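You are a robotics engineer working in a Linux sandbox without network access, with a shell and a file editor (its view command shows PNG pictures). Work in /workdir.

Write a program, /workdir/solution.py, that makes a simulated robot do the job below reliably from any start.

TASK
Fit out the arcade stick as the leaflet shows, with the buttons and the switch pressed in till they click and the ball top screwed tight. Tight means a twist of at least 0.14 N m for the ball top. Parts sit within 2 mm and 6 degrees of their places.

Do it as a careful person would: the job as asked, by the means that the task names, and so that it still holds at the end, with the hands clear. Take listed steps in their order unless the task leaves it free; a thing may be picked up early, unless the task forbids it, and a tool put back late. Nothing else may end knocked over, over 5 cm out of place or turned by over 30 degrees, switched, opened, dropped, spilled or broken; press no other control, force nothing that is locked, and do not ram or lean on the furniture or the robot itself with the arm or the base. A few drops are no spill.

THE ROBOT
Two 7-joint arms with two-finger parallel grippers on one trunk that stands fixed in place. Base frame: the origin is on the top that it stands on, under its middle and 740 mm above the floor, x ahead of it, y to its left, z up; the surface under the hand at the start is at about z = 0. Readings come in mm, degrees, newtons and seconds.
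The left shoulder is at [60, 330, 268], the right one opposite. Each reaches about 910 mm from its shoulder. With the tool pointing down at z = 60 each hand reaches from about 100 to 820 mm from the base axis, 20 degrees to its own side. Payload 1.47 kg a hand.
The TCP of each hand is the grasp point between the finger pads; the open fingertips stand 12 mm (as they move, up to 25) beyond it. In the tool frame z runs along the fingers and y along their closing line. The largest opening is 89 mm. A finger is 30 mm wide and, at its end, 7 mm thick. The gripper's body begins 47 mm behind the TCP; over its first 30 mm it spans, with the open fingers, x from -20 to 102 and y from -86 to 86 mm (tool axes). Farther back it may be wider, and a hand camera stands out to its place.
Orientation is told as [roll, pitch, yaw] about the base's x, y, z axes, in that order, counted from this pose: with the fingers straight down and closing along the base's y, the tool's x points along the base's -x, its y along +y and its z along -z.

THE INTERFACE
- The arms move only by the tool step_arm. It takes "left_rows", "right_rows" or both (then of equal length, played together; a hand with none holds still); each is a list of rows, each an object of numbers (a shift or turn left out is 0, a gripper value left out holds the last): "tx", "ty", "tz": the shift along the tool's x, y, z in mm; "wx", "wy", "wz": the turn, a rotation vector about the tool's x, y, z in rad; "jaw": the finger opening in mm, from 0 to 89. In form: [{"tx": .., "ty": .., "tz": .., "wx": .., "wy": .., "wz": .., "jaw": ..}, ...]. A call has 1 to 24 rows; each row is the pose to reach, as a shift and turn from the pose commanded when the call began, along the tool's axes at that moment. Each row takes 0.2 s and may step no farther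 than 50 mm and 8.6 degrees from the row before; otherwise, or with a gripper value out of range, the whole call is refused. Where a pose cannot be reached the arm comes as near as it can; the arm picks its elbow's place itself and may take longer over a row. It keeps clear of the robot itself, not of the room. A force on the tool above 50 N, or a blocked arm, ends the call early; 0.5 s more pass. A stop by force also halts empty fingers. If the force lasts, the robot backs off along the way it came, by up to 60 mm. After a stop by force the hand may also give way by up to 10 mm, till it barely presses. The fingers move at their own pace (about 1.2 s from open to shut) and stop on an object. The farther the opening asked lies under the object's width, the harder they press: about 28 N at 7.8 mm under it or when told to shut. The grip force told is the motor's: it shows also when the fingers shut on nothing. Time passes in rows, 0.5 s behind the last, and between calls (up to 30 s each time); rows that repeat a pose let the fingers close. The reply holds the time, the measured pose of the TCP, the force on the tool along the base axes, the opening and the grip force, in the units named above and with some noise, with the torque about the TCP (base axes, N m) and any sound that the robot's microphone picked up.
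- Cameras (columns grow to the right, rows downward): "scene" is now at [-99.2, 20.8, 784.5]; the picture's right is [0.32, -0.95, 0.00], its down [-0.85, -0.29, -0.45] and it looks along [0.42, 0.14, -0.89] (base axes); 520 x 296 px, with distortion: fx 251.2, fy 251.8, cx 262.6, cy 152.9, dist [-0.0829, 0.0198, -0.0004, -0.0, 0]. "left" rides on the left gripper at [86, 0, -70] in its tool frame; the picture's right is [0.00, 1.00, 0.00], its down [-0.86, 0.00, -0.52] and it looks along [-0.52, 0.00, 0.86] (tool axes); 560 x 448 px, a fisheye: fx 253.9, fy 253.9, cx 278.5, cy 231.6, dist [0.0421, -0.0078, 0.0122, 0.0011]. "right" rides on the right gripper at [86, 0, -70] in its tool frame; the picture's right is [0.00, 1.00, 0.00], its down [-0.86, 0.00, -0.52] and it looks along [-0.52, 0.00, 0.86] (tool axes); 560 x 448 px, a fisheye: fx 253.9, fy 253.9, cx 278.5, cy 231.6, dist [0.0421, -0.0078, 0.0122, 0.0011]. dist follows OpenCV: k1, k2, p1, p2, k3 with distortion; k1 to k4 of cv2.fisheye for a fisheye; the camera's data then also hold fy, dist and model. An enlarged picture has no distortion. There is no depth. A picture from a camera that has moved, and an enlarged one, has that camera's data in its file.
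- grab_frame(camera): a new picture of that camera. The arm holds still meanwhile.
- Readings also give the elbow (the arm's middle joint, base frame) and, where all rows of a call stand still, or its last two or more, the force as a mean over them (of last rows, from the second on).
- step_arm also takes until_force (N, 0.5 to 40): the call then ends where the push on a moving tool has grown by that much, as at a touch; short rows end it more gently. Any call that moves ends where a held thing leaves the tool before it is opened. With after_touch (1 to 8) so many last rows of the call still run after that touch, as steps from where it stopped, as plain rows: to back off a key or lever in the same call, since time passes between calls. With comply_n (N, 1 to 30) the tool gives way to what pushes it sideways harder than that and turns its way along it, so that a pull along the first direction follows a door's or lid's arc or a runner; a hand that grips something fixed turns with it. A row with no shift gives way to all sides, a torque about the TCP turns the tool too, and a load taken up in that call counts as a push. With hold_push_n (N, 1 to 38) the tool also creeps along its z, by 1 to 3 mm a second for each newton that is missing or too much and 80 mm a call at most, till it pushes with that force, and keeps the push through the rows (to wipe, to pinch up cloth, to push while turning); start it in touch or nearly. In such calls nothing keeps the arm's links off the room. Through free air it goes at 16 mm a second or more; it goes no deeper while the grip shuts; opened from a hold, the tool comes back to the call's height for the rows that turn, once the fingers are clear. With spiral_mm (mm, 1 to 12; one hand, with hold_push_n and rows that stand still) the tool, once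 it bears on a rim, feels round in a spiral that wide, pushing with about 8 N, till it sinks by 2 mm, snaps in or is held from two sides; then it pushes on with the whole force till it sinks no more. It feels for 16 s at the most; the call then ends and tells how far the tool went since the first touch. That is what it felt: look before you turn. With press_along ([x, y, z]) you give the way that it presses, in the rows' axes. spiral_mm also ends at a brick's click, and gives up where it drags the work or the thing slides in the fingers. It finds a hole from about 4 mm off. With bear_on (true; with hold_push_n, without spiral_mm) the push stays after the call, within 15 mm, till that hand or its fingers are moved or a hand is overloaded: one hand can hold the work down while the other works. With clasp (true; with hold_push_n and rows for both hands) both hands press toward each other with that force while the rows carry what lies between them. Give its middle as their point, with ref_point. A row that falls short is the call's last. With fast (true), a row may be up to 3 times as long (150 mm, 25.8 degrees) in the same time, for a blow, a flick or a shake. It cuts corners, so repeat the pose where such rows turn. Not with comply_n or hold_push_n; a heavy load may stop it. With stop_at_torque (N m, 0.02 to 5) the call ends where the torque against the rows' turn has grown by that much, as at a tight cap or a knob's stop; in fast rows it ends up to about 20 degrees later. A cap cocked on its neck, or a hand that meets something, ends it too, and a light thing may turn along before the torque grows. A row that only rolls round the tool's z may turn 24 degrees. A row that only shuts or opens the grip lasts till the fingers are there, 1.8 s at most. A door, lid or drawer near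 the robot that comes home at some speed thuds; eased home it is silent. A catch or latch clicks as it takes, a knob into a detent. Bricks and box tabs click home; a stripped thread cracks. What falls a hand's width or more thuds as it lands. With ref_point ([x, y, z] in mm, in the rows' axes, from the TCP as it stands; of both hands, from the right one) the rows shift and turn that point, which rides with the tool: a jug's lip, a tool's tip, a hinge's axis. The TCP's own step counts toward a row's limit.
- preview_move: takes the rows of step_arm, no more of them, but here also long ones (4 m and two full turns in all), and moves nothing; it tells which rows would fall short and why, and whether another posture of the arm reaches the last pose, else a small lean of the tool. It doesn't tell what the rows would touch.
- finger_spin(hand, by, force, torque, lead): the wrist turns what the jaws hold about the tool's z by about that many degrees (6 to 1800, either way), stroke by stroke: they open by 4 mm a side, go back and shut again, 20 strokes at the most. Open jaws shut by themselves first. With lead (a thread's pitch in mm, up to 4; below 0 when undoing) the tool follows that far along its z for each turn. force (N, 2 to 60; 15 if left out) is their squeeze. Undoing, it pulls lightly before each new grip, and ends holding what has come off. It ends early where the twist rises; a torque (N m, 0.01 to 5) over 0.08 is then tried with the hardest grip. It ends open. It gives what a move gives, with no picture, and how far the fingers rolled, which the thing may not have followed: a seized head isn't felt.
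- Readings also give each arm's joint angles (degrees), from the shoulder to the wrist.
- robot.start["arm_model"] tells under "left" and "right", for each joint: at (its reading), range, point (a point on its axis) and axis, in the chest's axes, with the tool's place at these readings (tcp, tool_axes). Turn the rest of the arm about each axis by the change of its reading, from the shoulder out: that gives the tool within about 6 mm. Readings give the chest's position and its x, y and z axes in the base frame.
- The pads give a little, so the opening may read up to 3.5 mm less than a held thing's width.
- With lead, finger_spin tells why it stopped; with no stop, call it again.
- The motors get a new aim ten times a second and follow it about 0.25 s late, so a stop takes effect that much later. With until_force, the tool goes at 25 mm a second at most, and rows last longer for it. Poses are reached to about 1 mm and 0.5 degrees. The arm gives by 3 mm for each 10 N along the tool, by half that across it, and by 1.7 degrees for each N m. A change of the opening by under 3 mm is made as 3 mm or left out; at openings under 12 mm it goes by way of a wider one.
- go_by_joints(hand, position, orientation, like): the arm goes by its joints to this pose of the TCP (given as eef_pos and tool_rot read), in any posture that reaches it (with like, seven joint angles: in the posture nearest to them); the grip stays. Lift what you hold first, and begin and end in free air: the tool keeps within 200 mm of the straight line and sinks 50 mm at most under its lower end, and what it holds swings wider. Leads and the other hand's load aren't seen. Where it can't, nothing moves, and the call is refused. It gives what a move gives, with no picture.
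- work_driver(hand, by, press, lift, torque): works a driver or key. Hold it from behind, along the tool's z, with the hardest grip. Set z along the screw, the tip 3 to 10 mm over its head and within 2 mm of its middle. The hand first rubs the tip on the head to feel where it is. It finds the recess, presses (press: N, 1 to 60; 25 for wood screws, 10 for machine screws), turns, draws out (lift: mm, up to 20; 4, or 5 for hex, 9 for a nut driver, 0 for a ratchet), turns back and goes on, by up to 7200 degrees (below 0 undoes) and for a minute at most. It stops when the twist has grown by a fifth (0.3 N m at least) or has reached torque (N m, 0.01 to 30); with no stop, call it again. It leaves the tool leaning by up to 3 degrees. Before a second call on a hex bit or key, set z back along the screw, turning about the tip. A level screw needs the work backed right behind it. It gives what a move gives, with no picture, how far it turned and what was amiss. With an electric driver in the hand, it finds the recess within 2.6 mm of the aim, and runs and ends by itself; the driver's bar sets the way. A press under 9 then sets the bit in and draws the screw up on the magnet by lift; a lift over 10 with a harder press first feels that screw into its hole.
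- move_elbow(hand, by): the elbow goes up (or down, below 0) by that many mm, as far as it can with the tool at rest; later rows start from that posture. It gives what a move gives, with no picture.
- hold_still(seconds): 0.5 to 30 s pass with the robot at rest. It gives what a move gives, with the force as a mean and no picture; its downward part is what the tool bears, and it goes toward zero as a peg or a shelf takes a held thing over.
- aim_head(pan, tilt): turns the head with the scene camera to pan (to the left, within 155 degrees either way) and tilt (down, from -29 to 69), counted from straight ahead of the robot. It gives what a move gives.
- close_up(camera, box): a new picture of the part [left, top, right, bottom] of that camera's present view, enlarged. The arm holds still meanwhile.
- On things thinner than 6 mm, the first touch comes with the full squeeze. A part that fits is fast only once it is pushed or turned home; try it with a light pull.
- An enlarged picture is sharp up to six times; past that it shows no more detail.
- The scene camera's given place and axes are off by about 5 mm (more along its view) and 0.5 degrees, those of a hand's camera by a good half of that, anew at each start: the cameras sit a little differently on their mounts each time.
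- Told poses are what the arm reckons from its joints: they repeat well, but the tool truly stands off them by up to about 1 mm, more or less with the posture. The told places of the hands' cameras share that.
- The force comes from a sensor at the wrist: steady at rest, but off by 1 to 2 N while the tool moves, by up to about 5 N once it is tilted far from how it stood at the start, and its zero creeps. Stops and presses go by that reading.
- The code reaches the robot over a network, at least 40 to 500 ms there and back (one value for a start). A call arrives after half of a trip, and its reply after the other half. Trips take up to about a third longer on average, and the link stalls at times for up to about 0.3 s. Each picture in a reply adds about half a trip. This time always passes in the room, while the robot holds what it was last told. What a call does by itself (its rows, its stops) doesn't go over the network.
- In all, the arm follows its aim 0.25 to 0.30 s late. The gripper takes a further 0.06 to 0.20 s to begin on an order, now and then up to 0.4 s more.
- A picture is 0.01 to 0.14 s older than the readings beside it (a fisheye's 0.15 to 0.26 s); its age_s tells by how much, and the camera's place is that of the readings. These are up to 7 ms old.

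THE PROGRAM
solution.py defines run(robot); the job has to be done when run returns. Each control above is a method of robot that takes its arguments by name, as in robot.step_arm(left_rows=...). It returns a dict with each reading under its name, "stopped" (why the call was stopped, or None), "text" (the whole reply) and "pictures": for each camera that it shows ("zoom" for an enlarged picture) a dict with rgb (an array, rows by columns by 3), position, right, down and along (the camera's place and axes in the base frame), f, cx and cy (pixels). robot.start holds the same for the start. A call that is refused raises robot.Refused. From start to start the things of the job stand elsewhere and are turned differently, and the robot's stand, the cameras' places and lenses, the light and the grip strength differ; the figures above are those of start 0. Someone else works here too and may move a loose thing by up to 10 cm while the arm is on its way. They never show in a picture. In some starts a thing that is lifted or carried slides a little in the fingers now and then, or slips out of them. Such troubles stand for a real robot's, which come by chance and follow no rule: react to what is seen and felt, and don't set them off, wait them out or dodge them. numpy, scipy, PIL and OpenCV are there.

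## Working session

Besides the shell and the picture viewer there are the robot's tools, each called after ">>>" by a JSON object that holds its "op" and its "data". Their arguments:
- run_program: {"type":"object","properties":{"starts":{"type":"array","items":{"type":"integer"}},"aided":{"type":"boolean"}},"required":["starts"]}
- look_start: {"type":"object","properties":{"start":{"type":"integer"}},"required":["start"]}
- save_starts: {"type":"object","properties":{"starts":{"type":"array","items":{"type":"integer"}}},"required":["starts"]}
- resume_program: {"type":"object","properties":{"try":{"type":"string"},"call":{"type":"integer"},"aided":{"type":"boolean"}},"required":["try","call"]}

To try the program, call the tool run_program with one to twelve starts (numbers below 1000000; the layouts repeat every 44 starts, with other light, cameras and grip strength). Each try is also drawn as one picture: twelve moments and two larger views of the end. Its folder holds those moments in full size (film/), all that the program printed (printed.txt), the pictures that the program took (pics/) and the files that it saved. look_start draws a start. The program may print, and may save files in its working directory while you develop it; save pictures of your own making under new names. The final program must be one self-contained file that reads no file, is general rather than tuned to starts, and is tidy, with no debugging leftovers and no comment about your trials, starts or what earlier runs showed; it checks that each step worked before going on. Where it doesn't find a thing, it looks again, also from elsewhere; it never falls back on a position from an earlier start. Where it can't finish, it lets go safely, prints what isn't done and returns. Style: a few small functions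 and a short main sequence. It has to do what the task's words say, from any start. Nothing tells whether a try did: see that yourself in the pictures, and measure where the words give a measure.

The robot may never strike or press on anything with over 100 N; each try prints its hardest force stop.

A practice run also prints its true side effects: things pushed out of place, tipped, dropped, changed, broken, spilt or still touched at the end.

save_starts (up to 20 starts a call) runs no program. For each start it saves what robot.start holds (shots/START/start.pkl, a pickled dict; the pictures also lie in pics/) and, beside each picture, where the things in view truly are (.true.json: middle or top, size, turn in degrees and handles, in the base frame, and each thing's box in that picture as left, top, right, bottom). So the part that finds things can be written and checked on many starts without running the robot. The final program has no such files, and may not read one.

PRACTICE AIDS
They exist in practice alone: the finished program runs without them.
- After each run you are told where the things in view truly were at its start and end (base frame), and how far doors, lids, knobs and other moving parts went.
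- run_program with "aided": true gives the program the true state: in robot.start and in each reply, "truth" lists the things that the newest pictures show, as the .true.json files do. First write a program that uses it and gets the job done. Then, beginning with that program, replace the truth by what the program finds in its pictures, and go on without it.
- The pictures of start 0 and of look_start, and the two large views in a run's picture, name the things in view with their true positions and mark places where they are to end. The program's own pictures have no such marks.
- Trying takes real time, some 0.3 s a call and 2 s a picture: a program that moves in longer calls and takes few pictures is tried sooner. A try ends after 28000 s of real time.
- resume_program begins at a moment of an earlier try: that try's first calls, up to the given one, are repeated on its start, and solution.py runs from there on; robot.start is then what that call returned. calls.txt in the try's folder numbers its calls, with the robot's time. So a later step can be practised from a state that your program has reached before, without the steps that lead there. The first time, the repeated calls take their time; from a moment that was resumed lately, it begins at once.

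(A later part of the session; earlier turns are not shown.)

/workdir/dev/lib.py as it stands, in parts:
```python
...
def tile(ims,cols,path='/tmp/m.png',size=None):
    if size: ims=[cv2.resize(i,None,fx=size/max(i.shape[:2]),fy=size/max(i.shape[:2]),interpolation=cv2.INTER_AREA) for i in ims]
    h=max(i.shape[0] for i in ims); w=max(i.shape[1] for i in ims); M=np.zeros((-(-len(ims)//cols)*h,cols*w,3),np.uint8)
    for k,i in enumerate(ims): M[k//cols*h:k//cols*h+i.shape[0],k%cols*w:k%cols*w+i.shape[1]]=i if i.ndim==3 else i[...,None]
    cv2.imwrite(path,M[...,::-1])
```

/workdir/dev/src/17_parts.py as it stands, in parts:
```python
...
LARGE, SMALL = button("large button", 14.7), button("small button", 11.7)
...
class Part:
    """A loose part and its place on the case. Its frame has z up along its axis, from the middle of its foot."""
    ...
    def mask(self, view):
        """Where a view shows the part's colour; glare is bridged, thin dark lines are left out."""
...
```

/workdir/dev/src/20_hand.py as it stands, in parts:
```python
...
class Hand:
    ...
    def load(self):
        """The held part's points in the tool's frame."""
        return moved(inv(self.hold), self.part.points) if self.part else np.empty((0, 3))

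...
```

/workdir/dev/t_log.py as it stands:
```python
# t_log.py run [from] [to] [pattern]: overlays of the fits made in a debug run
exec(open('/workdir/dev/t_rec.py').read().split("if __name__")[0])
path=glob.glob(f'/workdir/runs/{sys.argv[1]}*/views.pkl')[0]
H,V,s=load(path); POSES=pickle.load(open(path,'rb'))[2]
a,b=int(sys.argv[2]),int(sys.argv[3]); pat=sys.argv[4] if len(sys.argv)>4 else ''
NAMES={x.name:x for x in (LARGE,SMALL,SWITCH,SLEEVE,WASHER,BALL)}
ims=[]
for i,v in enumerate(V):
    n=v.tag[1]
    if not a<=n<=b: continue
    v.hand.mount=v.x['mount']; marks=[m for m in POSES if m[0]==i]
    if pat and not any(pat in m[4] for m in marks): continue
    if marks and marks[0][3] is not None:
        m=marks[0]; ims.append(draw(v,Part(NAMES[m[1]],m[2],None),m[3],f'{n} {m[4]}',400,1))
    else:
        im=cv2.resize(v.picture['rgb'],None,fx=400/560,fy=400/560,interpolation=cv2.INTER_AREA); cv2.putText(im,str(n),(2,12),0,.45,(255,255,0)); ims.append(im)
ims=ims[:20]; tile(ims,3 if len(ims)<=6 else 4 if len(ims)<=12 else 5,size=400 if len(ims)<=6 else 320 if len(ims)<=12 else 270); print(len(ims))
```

```bash
cd /workdir; head -150 runs/019_start3/log.txt | cut -c1-190; tail -1 runs/019_start3/log.txt
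```

```text
    posture 3 [  80.    0. -168.   80.    0.  100.    0.] [46.2, 0.4, -134.3, 80.2, 0.1, 100.1, 0.0]
survey 70 [340.4 -80.    0. ] t0.0
== the purple switch call 70 t=101
   merit the purple switch 0.71
  inspect 73 left [ 288. -334.    2.] [ 284.8 -333.9    6.1] t82.1
  confirm 82 [ 281.6 -331.5   11.2] t84.1 moved [-3.2  2.4  5. ] err [0.3 0.3 0.3] tilt 84
    83 step {'until_force': 8} [ 308.1 -336.8   57.3] F [-0.3 -0.2  0.7] w 33.7  
    84 step {'until_force': 6} [ 306.1 -336.6   37.1] F [ 0.  -0.1  0.4] w 33.7  
  picked 86 right hold [-23.1   0.1  27.7] t105.2 lean 9 w 22.0
  load 90 foot moved [-0.6  0.5  0.7] turn [-0.6 -0.7  0.2] err [ 0.8  0.5 -0.4] tilt 84
    92 step {'until_force': 6} [278.  -22.8  94.5] F [0.  0.1 0.4] w 22.0  
    93 step {'until_force': 3} [278.2 -22.5  88.5] F [-0.1  0.1  0.9] w 22.0 stopped in row 6 (right hand): the force on the tool changed 
   merit the purple switch 0.93
  inspect 98 right [285.3 -35.1  55. ] [290.3 -43.3  62. ] t82.9
  confirm 103 [290.4 -43.7  61.6] t83.1 moved [ 0.  -0.4 -0.4] err [-0.   0.8 -0.1] tilt 84
    104 step {'until_force': 8} [274.8 -16.2 104.8] F [1.  0.2 0.7] w 34.1  
    105 step {'until_force': 6} [274.6 -16.3  84.5] F [ 0.8 -0.1  0.4] w 34.1  
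  picked 107 right hold [-19.1  -0.   33.9] t145.1 lean 48 w 22.0
  ! swing it found no way there; nothing moved
  ! swing it found no way there; nothing moved
  ! swing it found no way there; nothing moved
  ! swing it found no way there; nothing moved
  ! swing it found no way there; nothing moved
  ! swing it found no way there; nothing moved
  ! swing it found no way there; nothing moved
  load 124 foot moved [-1.   0.6  3.1] turn [-1.3  5.5  0.5] err [ 2.8 -0.9 -1. ] tilt 1
    126 step {'until_force': 6} [179.   68.7  39.9] F [ 0.6 -0.2  0.1] w 22.0  
    127 step {'until_force': 3} [178.8  68.6  33.2] F [ 0.3 -0.1  0.7] w 22.0 stopped in row 7 (right hand): the force on the tool changed 
   merit the purple switch 0.92
  inspect 132 right [200.  56.   0.] [196.3  58.9   2.7] t0.7
  confirm 137 [197.8  58.1   0.3] t1.1 moved [ 1.4 -0.7 -2.5] err [-0.2  0.9  0.3] tilt 0
    138 step {'until_force': 8} [197.6  57.7  57.9] F [ 0.  -0.1  0.4] w 27.9  
    139 step {'until_force': 6} [197.7  58.8  39.2] F [ 0.1 -0.1  0.3] w 27.9  
  picked 141 right hold [-0.  -0.7 38.7] t179.9 lean 0 w 16.1
  load 144 foot moved [0.4 0.5 0.5] turn [ 0.1  1.8 -1.2] err [ 0.3  0.2 -0.3] tilt 0
  case [339.9 -78.9] -0.06 moved 1.2
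    148 step {'until_force': 5} [405.6  34.5  83.7] F [2.6 1.6 0.8] w 16.1  
    152 step {'until_force': 4} [406.5  33.8  87.8] F [ 0.2 -0.4  1. ] w 0.0 stopped in row 8 (right hand): the force on the tool changed 
    153 step {'hold_push_n': 6} [406.8  34.1  87.7] F [ 0.4 -0.5  5.1] w 0.0  
    154 step {'hold_push_n': 18} [407.1  34.2  86.4] F [-4.8 -5.8 18.7] w 0.0  snap
== the white small button call 156 t=217
    posture 159 [-20.2   1.2   0.  128.2   0.   50.5  99.8] [9.7, 1.5, -29.9, 128.2, 0.8, 50.6, 99.4]
   merit the white small button 0.72
  inspect 161 right [ 516. -424.    2.] [ 515.6 -424.2   -5.2] t6.2
  confirm 166 [ 515.9 -423.     0.1] t0.7 moved [0.3 1.2 5.3] err [-0.1  0.9 -0.4] tilt 0
    167 step {'until_force': 8} [ 515.9 -423.5   62.6] F [0.2 0.  0.1] w 38.7  
    168 step {'until_force': 6} [ 515.7 -422.5   42.6] F [0.1 0.2 0.2] w 38.7  
  picked 170 right hold [-0.2  0.4 42.5] t179.9 lean 0 w 26.4
  load 174 foot moved [ 0.7 -1.3 -0.8] turn [4.7 0.6 0.8] err [-0.   0.2  0.7] tilt 0
  case [340.  -78.8] -0.07 moved 0.1
    178 step {'until_force': 5} [ 406.1 -100.3   91.1] F [ 0.9 -0.1  0.4] w 26.4  
    182 step {'until_force': 4} [ 407.7 -102.9   88.9] F [-0.3 -0.4  1. ] w 0.0 stopped in row 9 (right hand): the force on the tool changed 
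    183 step {'hold_push_n': 6} [ 408.1 -102.7   88.7] F [-1.9 -1.4  5.2] w 0.0  
    184 step {'hold_push_n': 18} [ 408.1 -102.6   87.5] F [-5.  -3.3 16.9] w 0.0  snap
== the orange small button call 186 t=262
   merit the orange small button 0.44
  inspect 189 right [142. 140.   2.] None
    posture 191 [  74.3   -0.9 -108.3   97.6    0.1   83.4   44.6] [29.4, 0.3, -64.1, 97.8, 1.1, 83.3, 43.5]
    posture 192 [  80.    0. -168.   80.    0.  100.    0.] [7.3, 0.2, -95.7, 79.9, 0.5, 100.3, -0.2]
   merit the orange small button 0.24
  inspect 195 left [258. 480.   2.] None
    posture 196 [  80.    0. -168.   80.    0.  100.    0.] [55.0, -0.1, -142.9, 79.7, -0.1, 100.3, -0.1]
survey 238 [341.  -79.3   0. ] t0.0
   merit the orange small button 0.88
  inspect 241 left [142. 140.   2.] [142.1 139.    0.5] t1.3
  confirm 252 [141.8 139.3  -0.4] t0.3 moved [-0.4  0.6 -0.8] err [-0.2  0.2 -0.9] tilt 0
    253 step {'until_force': 8} [142.4 138.8  60.9] F [0.1 0.  0.2] w 38.7  
    254 step {'until_force': 6} [141.4 139.7  42.5] F [ 0.1 -0.1  0.1] w 38.7  
  picked 256 right hold [ 0.1  0.3 42.8] t179.7 lean 0 w 26.8
  load 259 foot moved [-0.4 -0.8 -1.1] turn [1.3 0.3 2.4] err [0.1 0.6 1. ] tilt 0
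  case [340.2 -78.5] -0.08 moved 1.1
    263 step {'until_force': 5} [ 408.8 -141.2   94.3] F [ 0.2 -0.2 -0.1] w 26.8 stopped in row 5 (right hand): the force on the tool changed 
    264 step {'hold_push_n': 8, 'spiral_mm': 4} [ 409.1 -141.9   80.2] F [-3.7 -1.7 10.1] w 26.8  
    265 step {'until_force': 5} [ 408.4 -141.9   85.9] F [ 0.6  0.3 -0.3] w 26.8  
    269 step {'until_force': 4} [ 407.9 -140.1   88.8] F [ 0.  -0.2  0.7] w 0.0 stopped in row 9 (right hand): the force on the tool changed 
    270 step {'hold_push_n': 6} [ 408.4 -140.1   88.6] F [-2.5 -1.1  6.9] w 0.0  
    271 step {'hold_push_n': 18} [ 408.4 -140.2   87.4] F [-7.  -2.3 18.3] w 0.0  snap
== the blue large button call 273 t=409
   merit the blue large button 0.00
  inspect 276 right [156.   8.   2.] None
   merit the blue large button 0.00
  inspect 281 right [ 366. -436.    2.] None
    posture 282 [ 34.7  -0.2 -85.6 105.2  -0.1  75.   -6.8] [-29.1, 0.3, -22.1, 104.8, 0.2, 75.3, -7.2]
    posture 283 [  80.    0. -168.   80.    0.  100.    0.] [-47.2, 0.1, -40.9, 79.8, 0.2, 100.1, -0.3]
   merit the blue large button 0.10
  inspect 287 left [340. 396.   2.] None
   merit the blue large button 0.21
  inspect 290 left [362. 642.   2.] None
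    posture 291 [  80.    0. -168.   80.    0.  100.    0.] [44.1, 0.0, -132.1, 79.9, 0.0, 100.2, 0.0]
survey 333 [340.8 -79.4   0. ] t0.0
    posture 338 [ 25.8   0.  -77.1 105.2   0.3  75.   -7.2] [75.0, -0.2, -126.4, 105.0, 0.0, 75.2, -7.2]
    posture 339 [-14.2  -0.4   0.  130.1   0.   50.2 -14.2] [151.3, 0.4, -165.6, 130.2, 0.2, 50.3, -14.5]
   merit the blue large button 0.00
  inspect 341 right [ 366. -438.    2.] None
    posture 344 [ 85.3   0.4   0.  129.3   0.   50.3 -34.7] [56.8, 0.3, 28.6, 129.4, -0.1, 50.5, -34.6]
   merit the blue large button 0.00
  inspect 346 right [156.   8.   2.] None
    posture 347 [ 62.5   0.2 -20.6 117.1   0.   62.8 -26. ] [33.7, 0.4, 8.1, 116.8, -0.3, 63.0, -25.9]
    posture 348 [ 68.3   0.1 -69.8 104.7   0.   75.2 -17.4] [11.0, 0.1, -12.2, 104.6, -0.2, 75.3, -17.3]
    posture 349 [  74.2    0.1 -118.9   92.3    0.    87.6   -8.7] [-11.7, -0.5, -32.8, 92.8, -0.3, 87.2, -8.4]
    posture 350 [  80.    0. -168.   80.    0.  100.    0.] [-34.3, -0.4, -53.5, 80.3, -0.1, 99.9, -0.1]
   merit the blue large button 0.07
  inspect 354 left [342. 396.   2.] None
   merit the blue large button 0.14
  inspect 357 left [360. 646.   2.] None
  ! find it is nowhere to be seen
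  ! pick_up it is nowhere to be seen
    posture 358 [  80.    0. -168.   80.    0.  100.    0.] [47.9, 0.3, -135.9, 80.3, 0.0, 99.8, -0.2]
   merit the blue large button 0.00
  inspect 362 right [ 366. -438.    2.] None
    posture 365 [ 85.3   0.4   0.  129.3   0.   50.3 -34.7] [51.7, 0.3, 33.7, 129.3, -0.3, 50.5, -34.6]
   merit the blue large button 0.00
  inspect 367 right [156.   8.   2.] None
    posture 368 [ 58.8   0.2 -16.8 117.   -0.2  62.9 -26. ] [29.1, 0.2, 12.7, 117.0, -0.2, 62.8, -26.1]
    posture 369 [ 65.8   0.1 -67.2 104.7  -0.1  75.2 -17.3] [6.8, 0.1, -8.0, 104.6, -0.4, 75.2, -17.0]
    posture 370 [  72.9    0.1 -117.6   92.3   -0.    87.6   -8.6] [-15.6, -0.2, -29.0, 92.5, -0.1, 87.5, -8.5]
    posture 371 [  80.    0. -168.   80.    0.  100.    0.] [-37.8, -0.2, -50.1, 80.2, -0.1, 99.9, 0.0]
   merit the blue large button 0.09
  inspect 375 left [342. 396.   2.] None
   merit the blue large button 0.15
  inspect 378 left [360. 646.   2.] None
    posture 379 [  80.    0. -168.   80.    0.  100.    0.] [34.7, -0.4, -122.2, 79.6, -0.5, 100.4, 0.4]
survey 421 [340.9 -79.3   0. ] t0.0
    posture 426 [ 24.7  -0.2 -75.8 105.1   0.2  75.2  -7.1] [72.8, 0.0, -124.1, 105.1, 0.5, 75.2, -7.3]
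    posture 427 [-14.   -0.4   0.  130.2   0.   50.2 -14. ] [154.2, 0.4, -168.3, 130.2, 0.2, 50.4, -14.0]
   merit the blue large button 0.00
  inspect 429 right [ 366. -436.    2.] None
    posture 432 [ 85.3   0.4   0.  129.3   0.   50.3 -34.7] [52.9, 0.2, 32.5, 129.6, -0.2, 50.2, -34.3]
   merit the blue large button 0.00
  inspect 434 right [156.   8.   2.] None
    posture 435 [ 59.7   0.2 -17.7 117.1  -0.3  62.7 -25.7] [30.4, 0.0, 11.8, 117.3, -0.6, 62.7, -25.4]
    posture 436 [ 66.5   0.1 -67.8 104.8  -0.2  75.2 -17.1] [7.7, 0.0, -9.1, 104.7, -0.3, 75.2, -17.0]
    posture 437 [  73.2    0.  -117.9   92.4   -0.1   87.6   -8.6] [-14.6, -0.1, -29.9, 92.4, -0.2, 87.6, -8.5]
    posture 438 [  80.    0. -168.   80.    0.  100.    0.] [-37.0, 0.0, -51.0, 79.9, 0.1, 100.0, -0.3]
   merit the blue large button 0.07
  inspect 442 left [342. 396.   2.] None
   merit the blue large button 0.21
  inspect 445 left [362. 644.   2.] None
  ! find it is nowhere to be seen
  ! pick_up it is nowhere to be seen
    posture 446 [  80.    0. -168.   80.    0.  100.    0.] [34.2, -0.4, -121.8, 79.7, -0.4, 100.2, 0.4]
   merit the blue large button 0.00
  inspect 450 right [ 366. -436.    2.] None
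    posture 453 [ 85.3   0.4   0.  129.3   0.   50.3 -34.7] [54.3, 0.3, 31.4, 129.5, -0.3, 50.1, -34.2]
   merit the blue large button 0.00
  inspect 455 right [156.   8.   2.] None
    posture 456 [ 60.7   0.2 -18.6 117.1  -0.2  62.6 -25.9] [31.4, 0.1, 10.6, 117.3, -0.3, 62.3, -25.8]
    posture 457 [ 67.1   0.1 -68.4 104.8  -0.1  75.  -17.2] [8.8, 0.0, -10.1, 104.8, -0.2, 75.0, -17.2]
    posture 458 [  73.5    0.1 -118.2   92.4   -0.1   87.5   -8.6] [-13.6, -0.3, -30.8, 92.7, -0.4, 87.3, -8.5]
    posture 459 [  80.    0. -168.   80.    0.  100.    0.] [-36.2, 0.1, -51.9, 80.0, 0.1, 100.1, -0.1]
calls 994 cpu 111 wall 2599
```

```bash
cd /workdir; cat runs/019_start9/log.txt | cut -c1-190
```

```text
survey 71 [338.9  20.3   0. ] t0.0
== the black sleeve call 71 t=122
   merit the black sleeve 0.33
  inspect 74 left [400. 176.   2.] None
   merit the black sleeve 0.65
   merit the black washer 0.09
  inspect 77 left [290. 460.   2.] [290.6 464.2  11.2] t92.2
  ! confirm it is not as it first seemed
  ! pick_up it is not as it first seemed
   merit the black sleeve 0.42
  inspect 86 left [290.3 448.7   2. ] None
   merit the black sleeve 0.37
  inspect 89 left [266. 450.   2.] None
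   merit the black sleeve 0.29
  inspect 93 left [400. 176.   2.] None
   merit the black sleeve 1.00
   merit the black washer 0.00
  inspect 96 left [644. 252.   2.] [643.6 251.4   0.3] t0.3
  ! confirm it is not as it first seemed
  ! pick_up it is not as it first seemed
   merit the black sleeve 0.83
   merit the black washer 0.00
  inspect 107 left [643.5 251.4   2. ] [643.4 251.3   0.5] t3.6
  confirm 112 [643.5 251.3   0.3] t0.8 moved [ 0.1 -0.9 -0.2] err [-1.6  0.6 -0.2] tilt 0
    113 step {'until_force': 8} [633.3 257.5  63.5] F [ 0.6  0.1 -1. ] w 24.3  
    114 step {'until_force': 6} [634.8 256.9  43.1] F [ 0.4  0.  -0.7] w 24.3  
  picked 116 left hold [-7.2  7.2 42.7] t150.0 lean 30 w 12.0
  load 119 foot moved [-0.3  0.6  0.5] turn [ 0.5  1.8 -1. ] err [-1.1  0.7 -0.1] tilt 0
    121 step {'until_force': 6} [488.4 380.2  48. ] F [-0.2 -0.1 -1.6] w 12.0  
    122 step {'until_force': 3} [489.9 380.5  43.1] F [-0.4 -0.2 -1.3] w 12.0 stopped in row 6 (left hand): the force on the tool changed  
   merit the black sleeve 1.00
   merit the black washer 0.00
  inspect 127 left [488. 392.   0.] [488.2 393.1  -0.2] t0.0
  confirm 132 [488.3 392.4   0.4] t0.4 moved [ 0.1 -0.7  0.5] err [-1.8 -0.5 -0.1] tilt 0
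    133 step {'until_force': 8} [487.9 392.1  65.5] F [ 0.1 -0.2  0.1] w 24.9  
    134 step {'until_force': 6} [488.5 392.6  46.1] F [ 0.  -0.2 -0.1] w 24.9  
  picked 136 left hold [ 0.3  0.1 45.7] t179.9 lean 0 w 11.7
  load 139 foot moved [-0.9 -0.3  1.2] turn [0.1 1.  0.1] err [-2.2 -0.5 -1.4] tilt 0
  case [338.7  20.1] 0.06 moved 0.3
    143 step {'until_force': 5} [328.4 108.3 128.9] F [-0.3 -0.1  0.2] w 11.7 stopped in row 7 (left hand): the force on the tool changed  
    144 step {'hold_push_n': 8, 'spiral_mm': 4} [327.  108.4  97.8] F [-0.1  0.   0.9] w 11.7 stopped in row 3 (left hand): it sank and bears again, or is 
    145 step {'until_force': 5} [327.1 108.4 101.4] F [ 0.  -0.4  0. ] w 11.7  
== the black washer call 147 t=256
   merit the black washer 0.76
   merit the black sleeve 0.19
  inspect 150 left [344. 226.   2.] [341.8 224.8  11.8] t0.2
  ! pick_up no hand gets there
   merit the black washer 0.12
  inspect 153 left [341.8 224.8   2. ] None
   merit the black washer -0.24
  inspect 156 left [334. 176.   2.] None
   merit the black washer -0.06
  inspect 159 left [272. 446.   2.] None
   merit the black washer 0.06
  inspect 162 left [298. 176.   2.] None
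   merit the black washer 0.00
  inspect 165 left [ 242. -300.    2.] None
survey 210 [340.9  19.7   0. ] t0.0
   merit the black washer -0.00
  inspect 215 left [280. 448.   2.] None
   merit the black washer 0.01
  inspect 218 left [330. 176.   2.] None
   merit the black washer 0.14
  inspect 221 left [410. 176.   2.] None
   merit the black washer 0.50
   merit the black sleeve 0.34
  inspect 224 left [344. 226.   2.] [352.8 193.7   6.2] t44.1
  ! pick_up no hand gets there
   merit the black washer 0.96
   merit the black sleeve 0.28
  inspect 227 left [352.7 193.    2. ] [342.5 224.2  12.4] t1.3
  ! pick_up no hand gets there
   merit the black washer -0.03
  inspect 230 left [342.5 224.3   2. ] None
   merit the black washer -0.00
  inspect 233 left [280. 448.   2.] None
    posture 235 [  80.    0. -168.   80.    0.  100.    0.] [57.2, -0.1, -145.3, 79.8, 0.2, 100.2, -0.2]
   merit the black washer 0.00
  inspect 240 right [ 242. -300.    2.] None
   merit the black washer 0.00
  inspect 246 left [298. 578.   2.] None
   merit the black washer -0.17
  inspect 250 left [318. 174.   2.] None
survey 295 [339.1  20.8   0. ] t0.0
   merit the black washer -0.02
  inspect 299 left [280. 448.   2.] None
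   merit the black washer 0.76
   merit the black sleeve 0.42
  inspect 302 left [344. 224.   2.] [341.5 224.8  11.9] t0.2
  ! pick_up no hand gets there
   merit the black washer 0.90
   merit the black sleeve 0.27
  inspect 305 left [341.5 224.8   2. ] [343.7 222.5  10.9] t2.5
  ! pick_up no hand gets there
   merit the black washer 1.00
   merit the black sleeve 0.18
  inspect 308 left [343.7 222.5   2. ] [342.7 224.9  11.6] t0.3
  ! pick_up no hand gets there
   merit the black washer 0.00
  inspect 311 left [342.7 224.9   2. ] None
   merit the black washer -0.00
  inspect 314 left [280. 448.   2.] None
   merit the black washer 0.00
  inspect 320 left [ 242. -300.    2.] None
   merit the black washer 0.00
  inspect 327 left [298. 580.   2.] None
   merit the black washer 0.00
  inspect 331 left [354. 174.   2.] None
survey 375 [339.1  20.8   0. ] t0.0
   merit the black washer 0.12
  inspect 379 left [278. 448.   2.] None
   merit the black washer 0.00
  inspect 382 left [344. 226.   2.] None
   merit the black washer 0.09
  inspect 385 left [408. 174.   2.] None
   merit the black washer 0.00
  inspect 388 left [332. 174.   2.] None
  ! find it is nowhere to be seen
  ! pick_up it is nowhere to be seen
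   merit the black washer 0.11
  inspect 391 left [278. 448.   2.] None
   merit the black washer 0.00
  inspect 394 left [344. 226.   2.] None
   merit the black washer 0.10
  inspect 397 left [408. 174.   2.] None
   merit the black washer 0.00
  inspect 400 left [332. 174.   2.] None
    posture 402 [  80.    0. -168.   80.    0.  100.    0.] [53.4, -0.4, -141.2, 79.5, -0.2, 100.3, 0.2]
survey 444 [340.8  19.3   0. ] t0.0
   merit the black washer -0.01
  inspect 448 left [280. 448.   2.] None
   merit the black washer -0.02
  inspect 451 left [344. 224.   2.] None
   merit the black washer 0.00
  inspect 454 left [446. -20.   2.] None
   merit the black washer 0.00
  inspect 457 left [ 244. -298.    2.] None
  ! find it is nowhere to be seen
  ! pick_up it is nowhere to be seen
calls 457 cpu 57 wall 1152
```

```bash
cd /workdir; cat > dev/t_a.py <<'E'
exec(open('/workdir/dev/t_rec.py').read().split("if __name__")[0])
H,V,s=load('runs/019_start3/views.pkl')
B={v.tag[1]:v for v in V}; ims=[]
print({k:h.gains for k,h in H.items()})
PAL=np.array([(100,160,160),(200,180,130),(255,255,255),(0,0,255),(160,0,200),(255,0,0),(255,140,0),(255,255,0),(0,200,0),(0,0,0)],np.uint8)
for n,c,sh in ((161,'white',SMALL),(189,'orange',SMALL),(276,'blue',LARGE),(281,'blue',LARGE)):
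    v=B[n]; p=Part(sh,c,None); ims+=[v.picture['rgb'],PAL[v.tints],np.uint8(p.mask(v)*255)]
    r=v.rgb[270:290,270:290].reshape(-1,3).mean(0); print(n,r,np.log(r*v.hand.gains+8)[[0,2]]-np.log(r*v.hand.gains+8)[1])
tile(ims,6,size=260)
E
python dev/t_a.py
```

```text
{'right': array([1.01, 1.  , 0.99]), 'left': array([1.02, 1.  , 1.01])}
161 [176.55 175.89 164.15] [ 0.02 -0.07]
189 [165.99  74.15  19.09] [ 0.76 -1.11]
276 [27.95 29.52 27.84] [-0.03 -0.05]
281 [31.35 34.22 32.16] [-0.06 -0.06]
```

View /tmp/m.png

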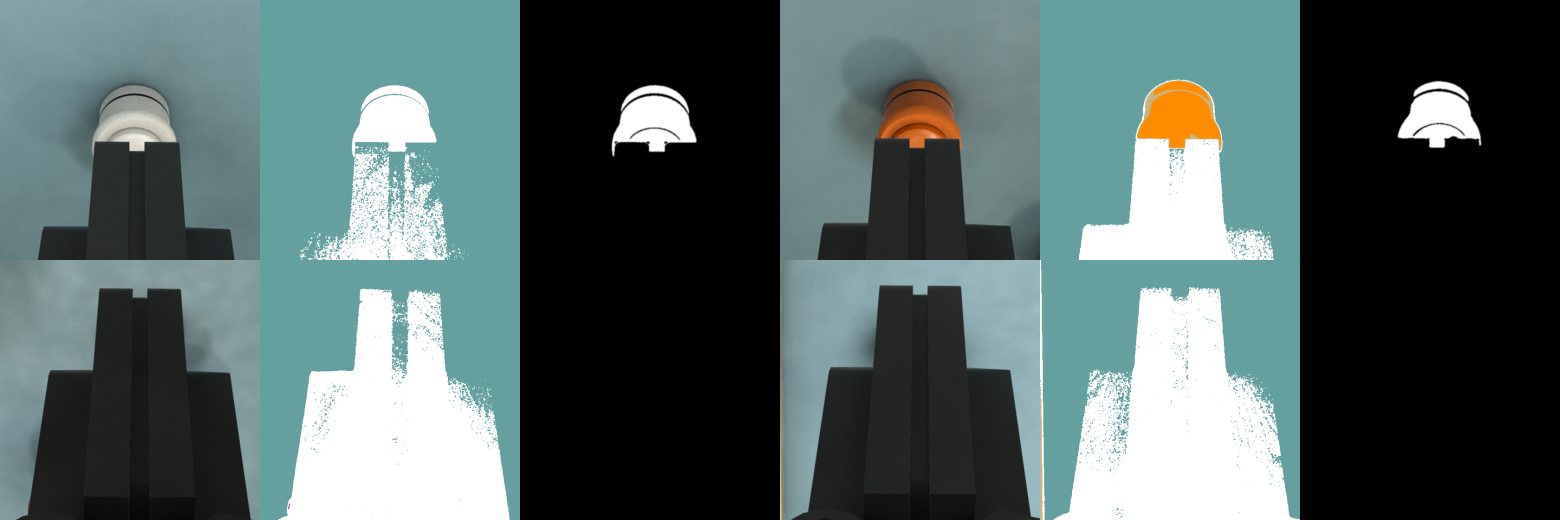

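```bash
cd /workdir; python dev/t_log.py 019_start9 74 227
```

```text
20
```

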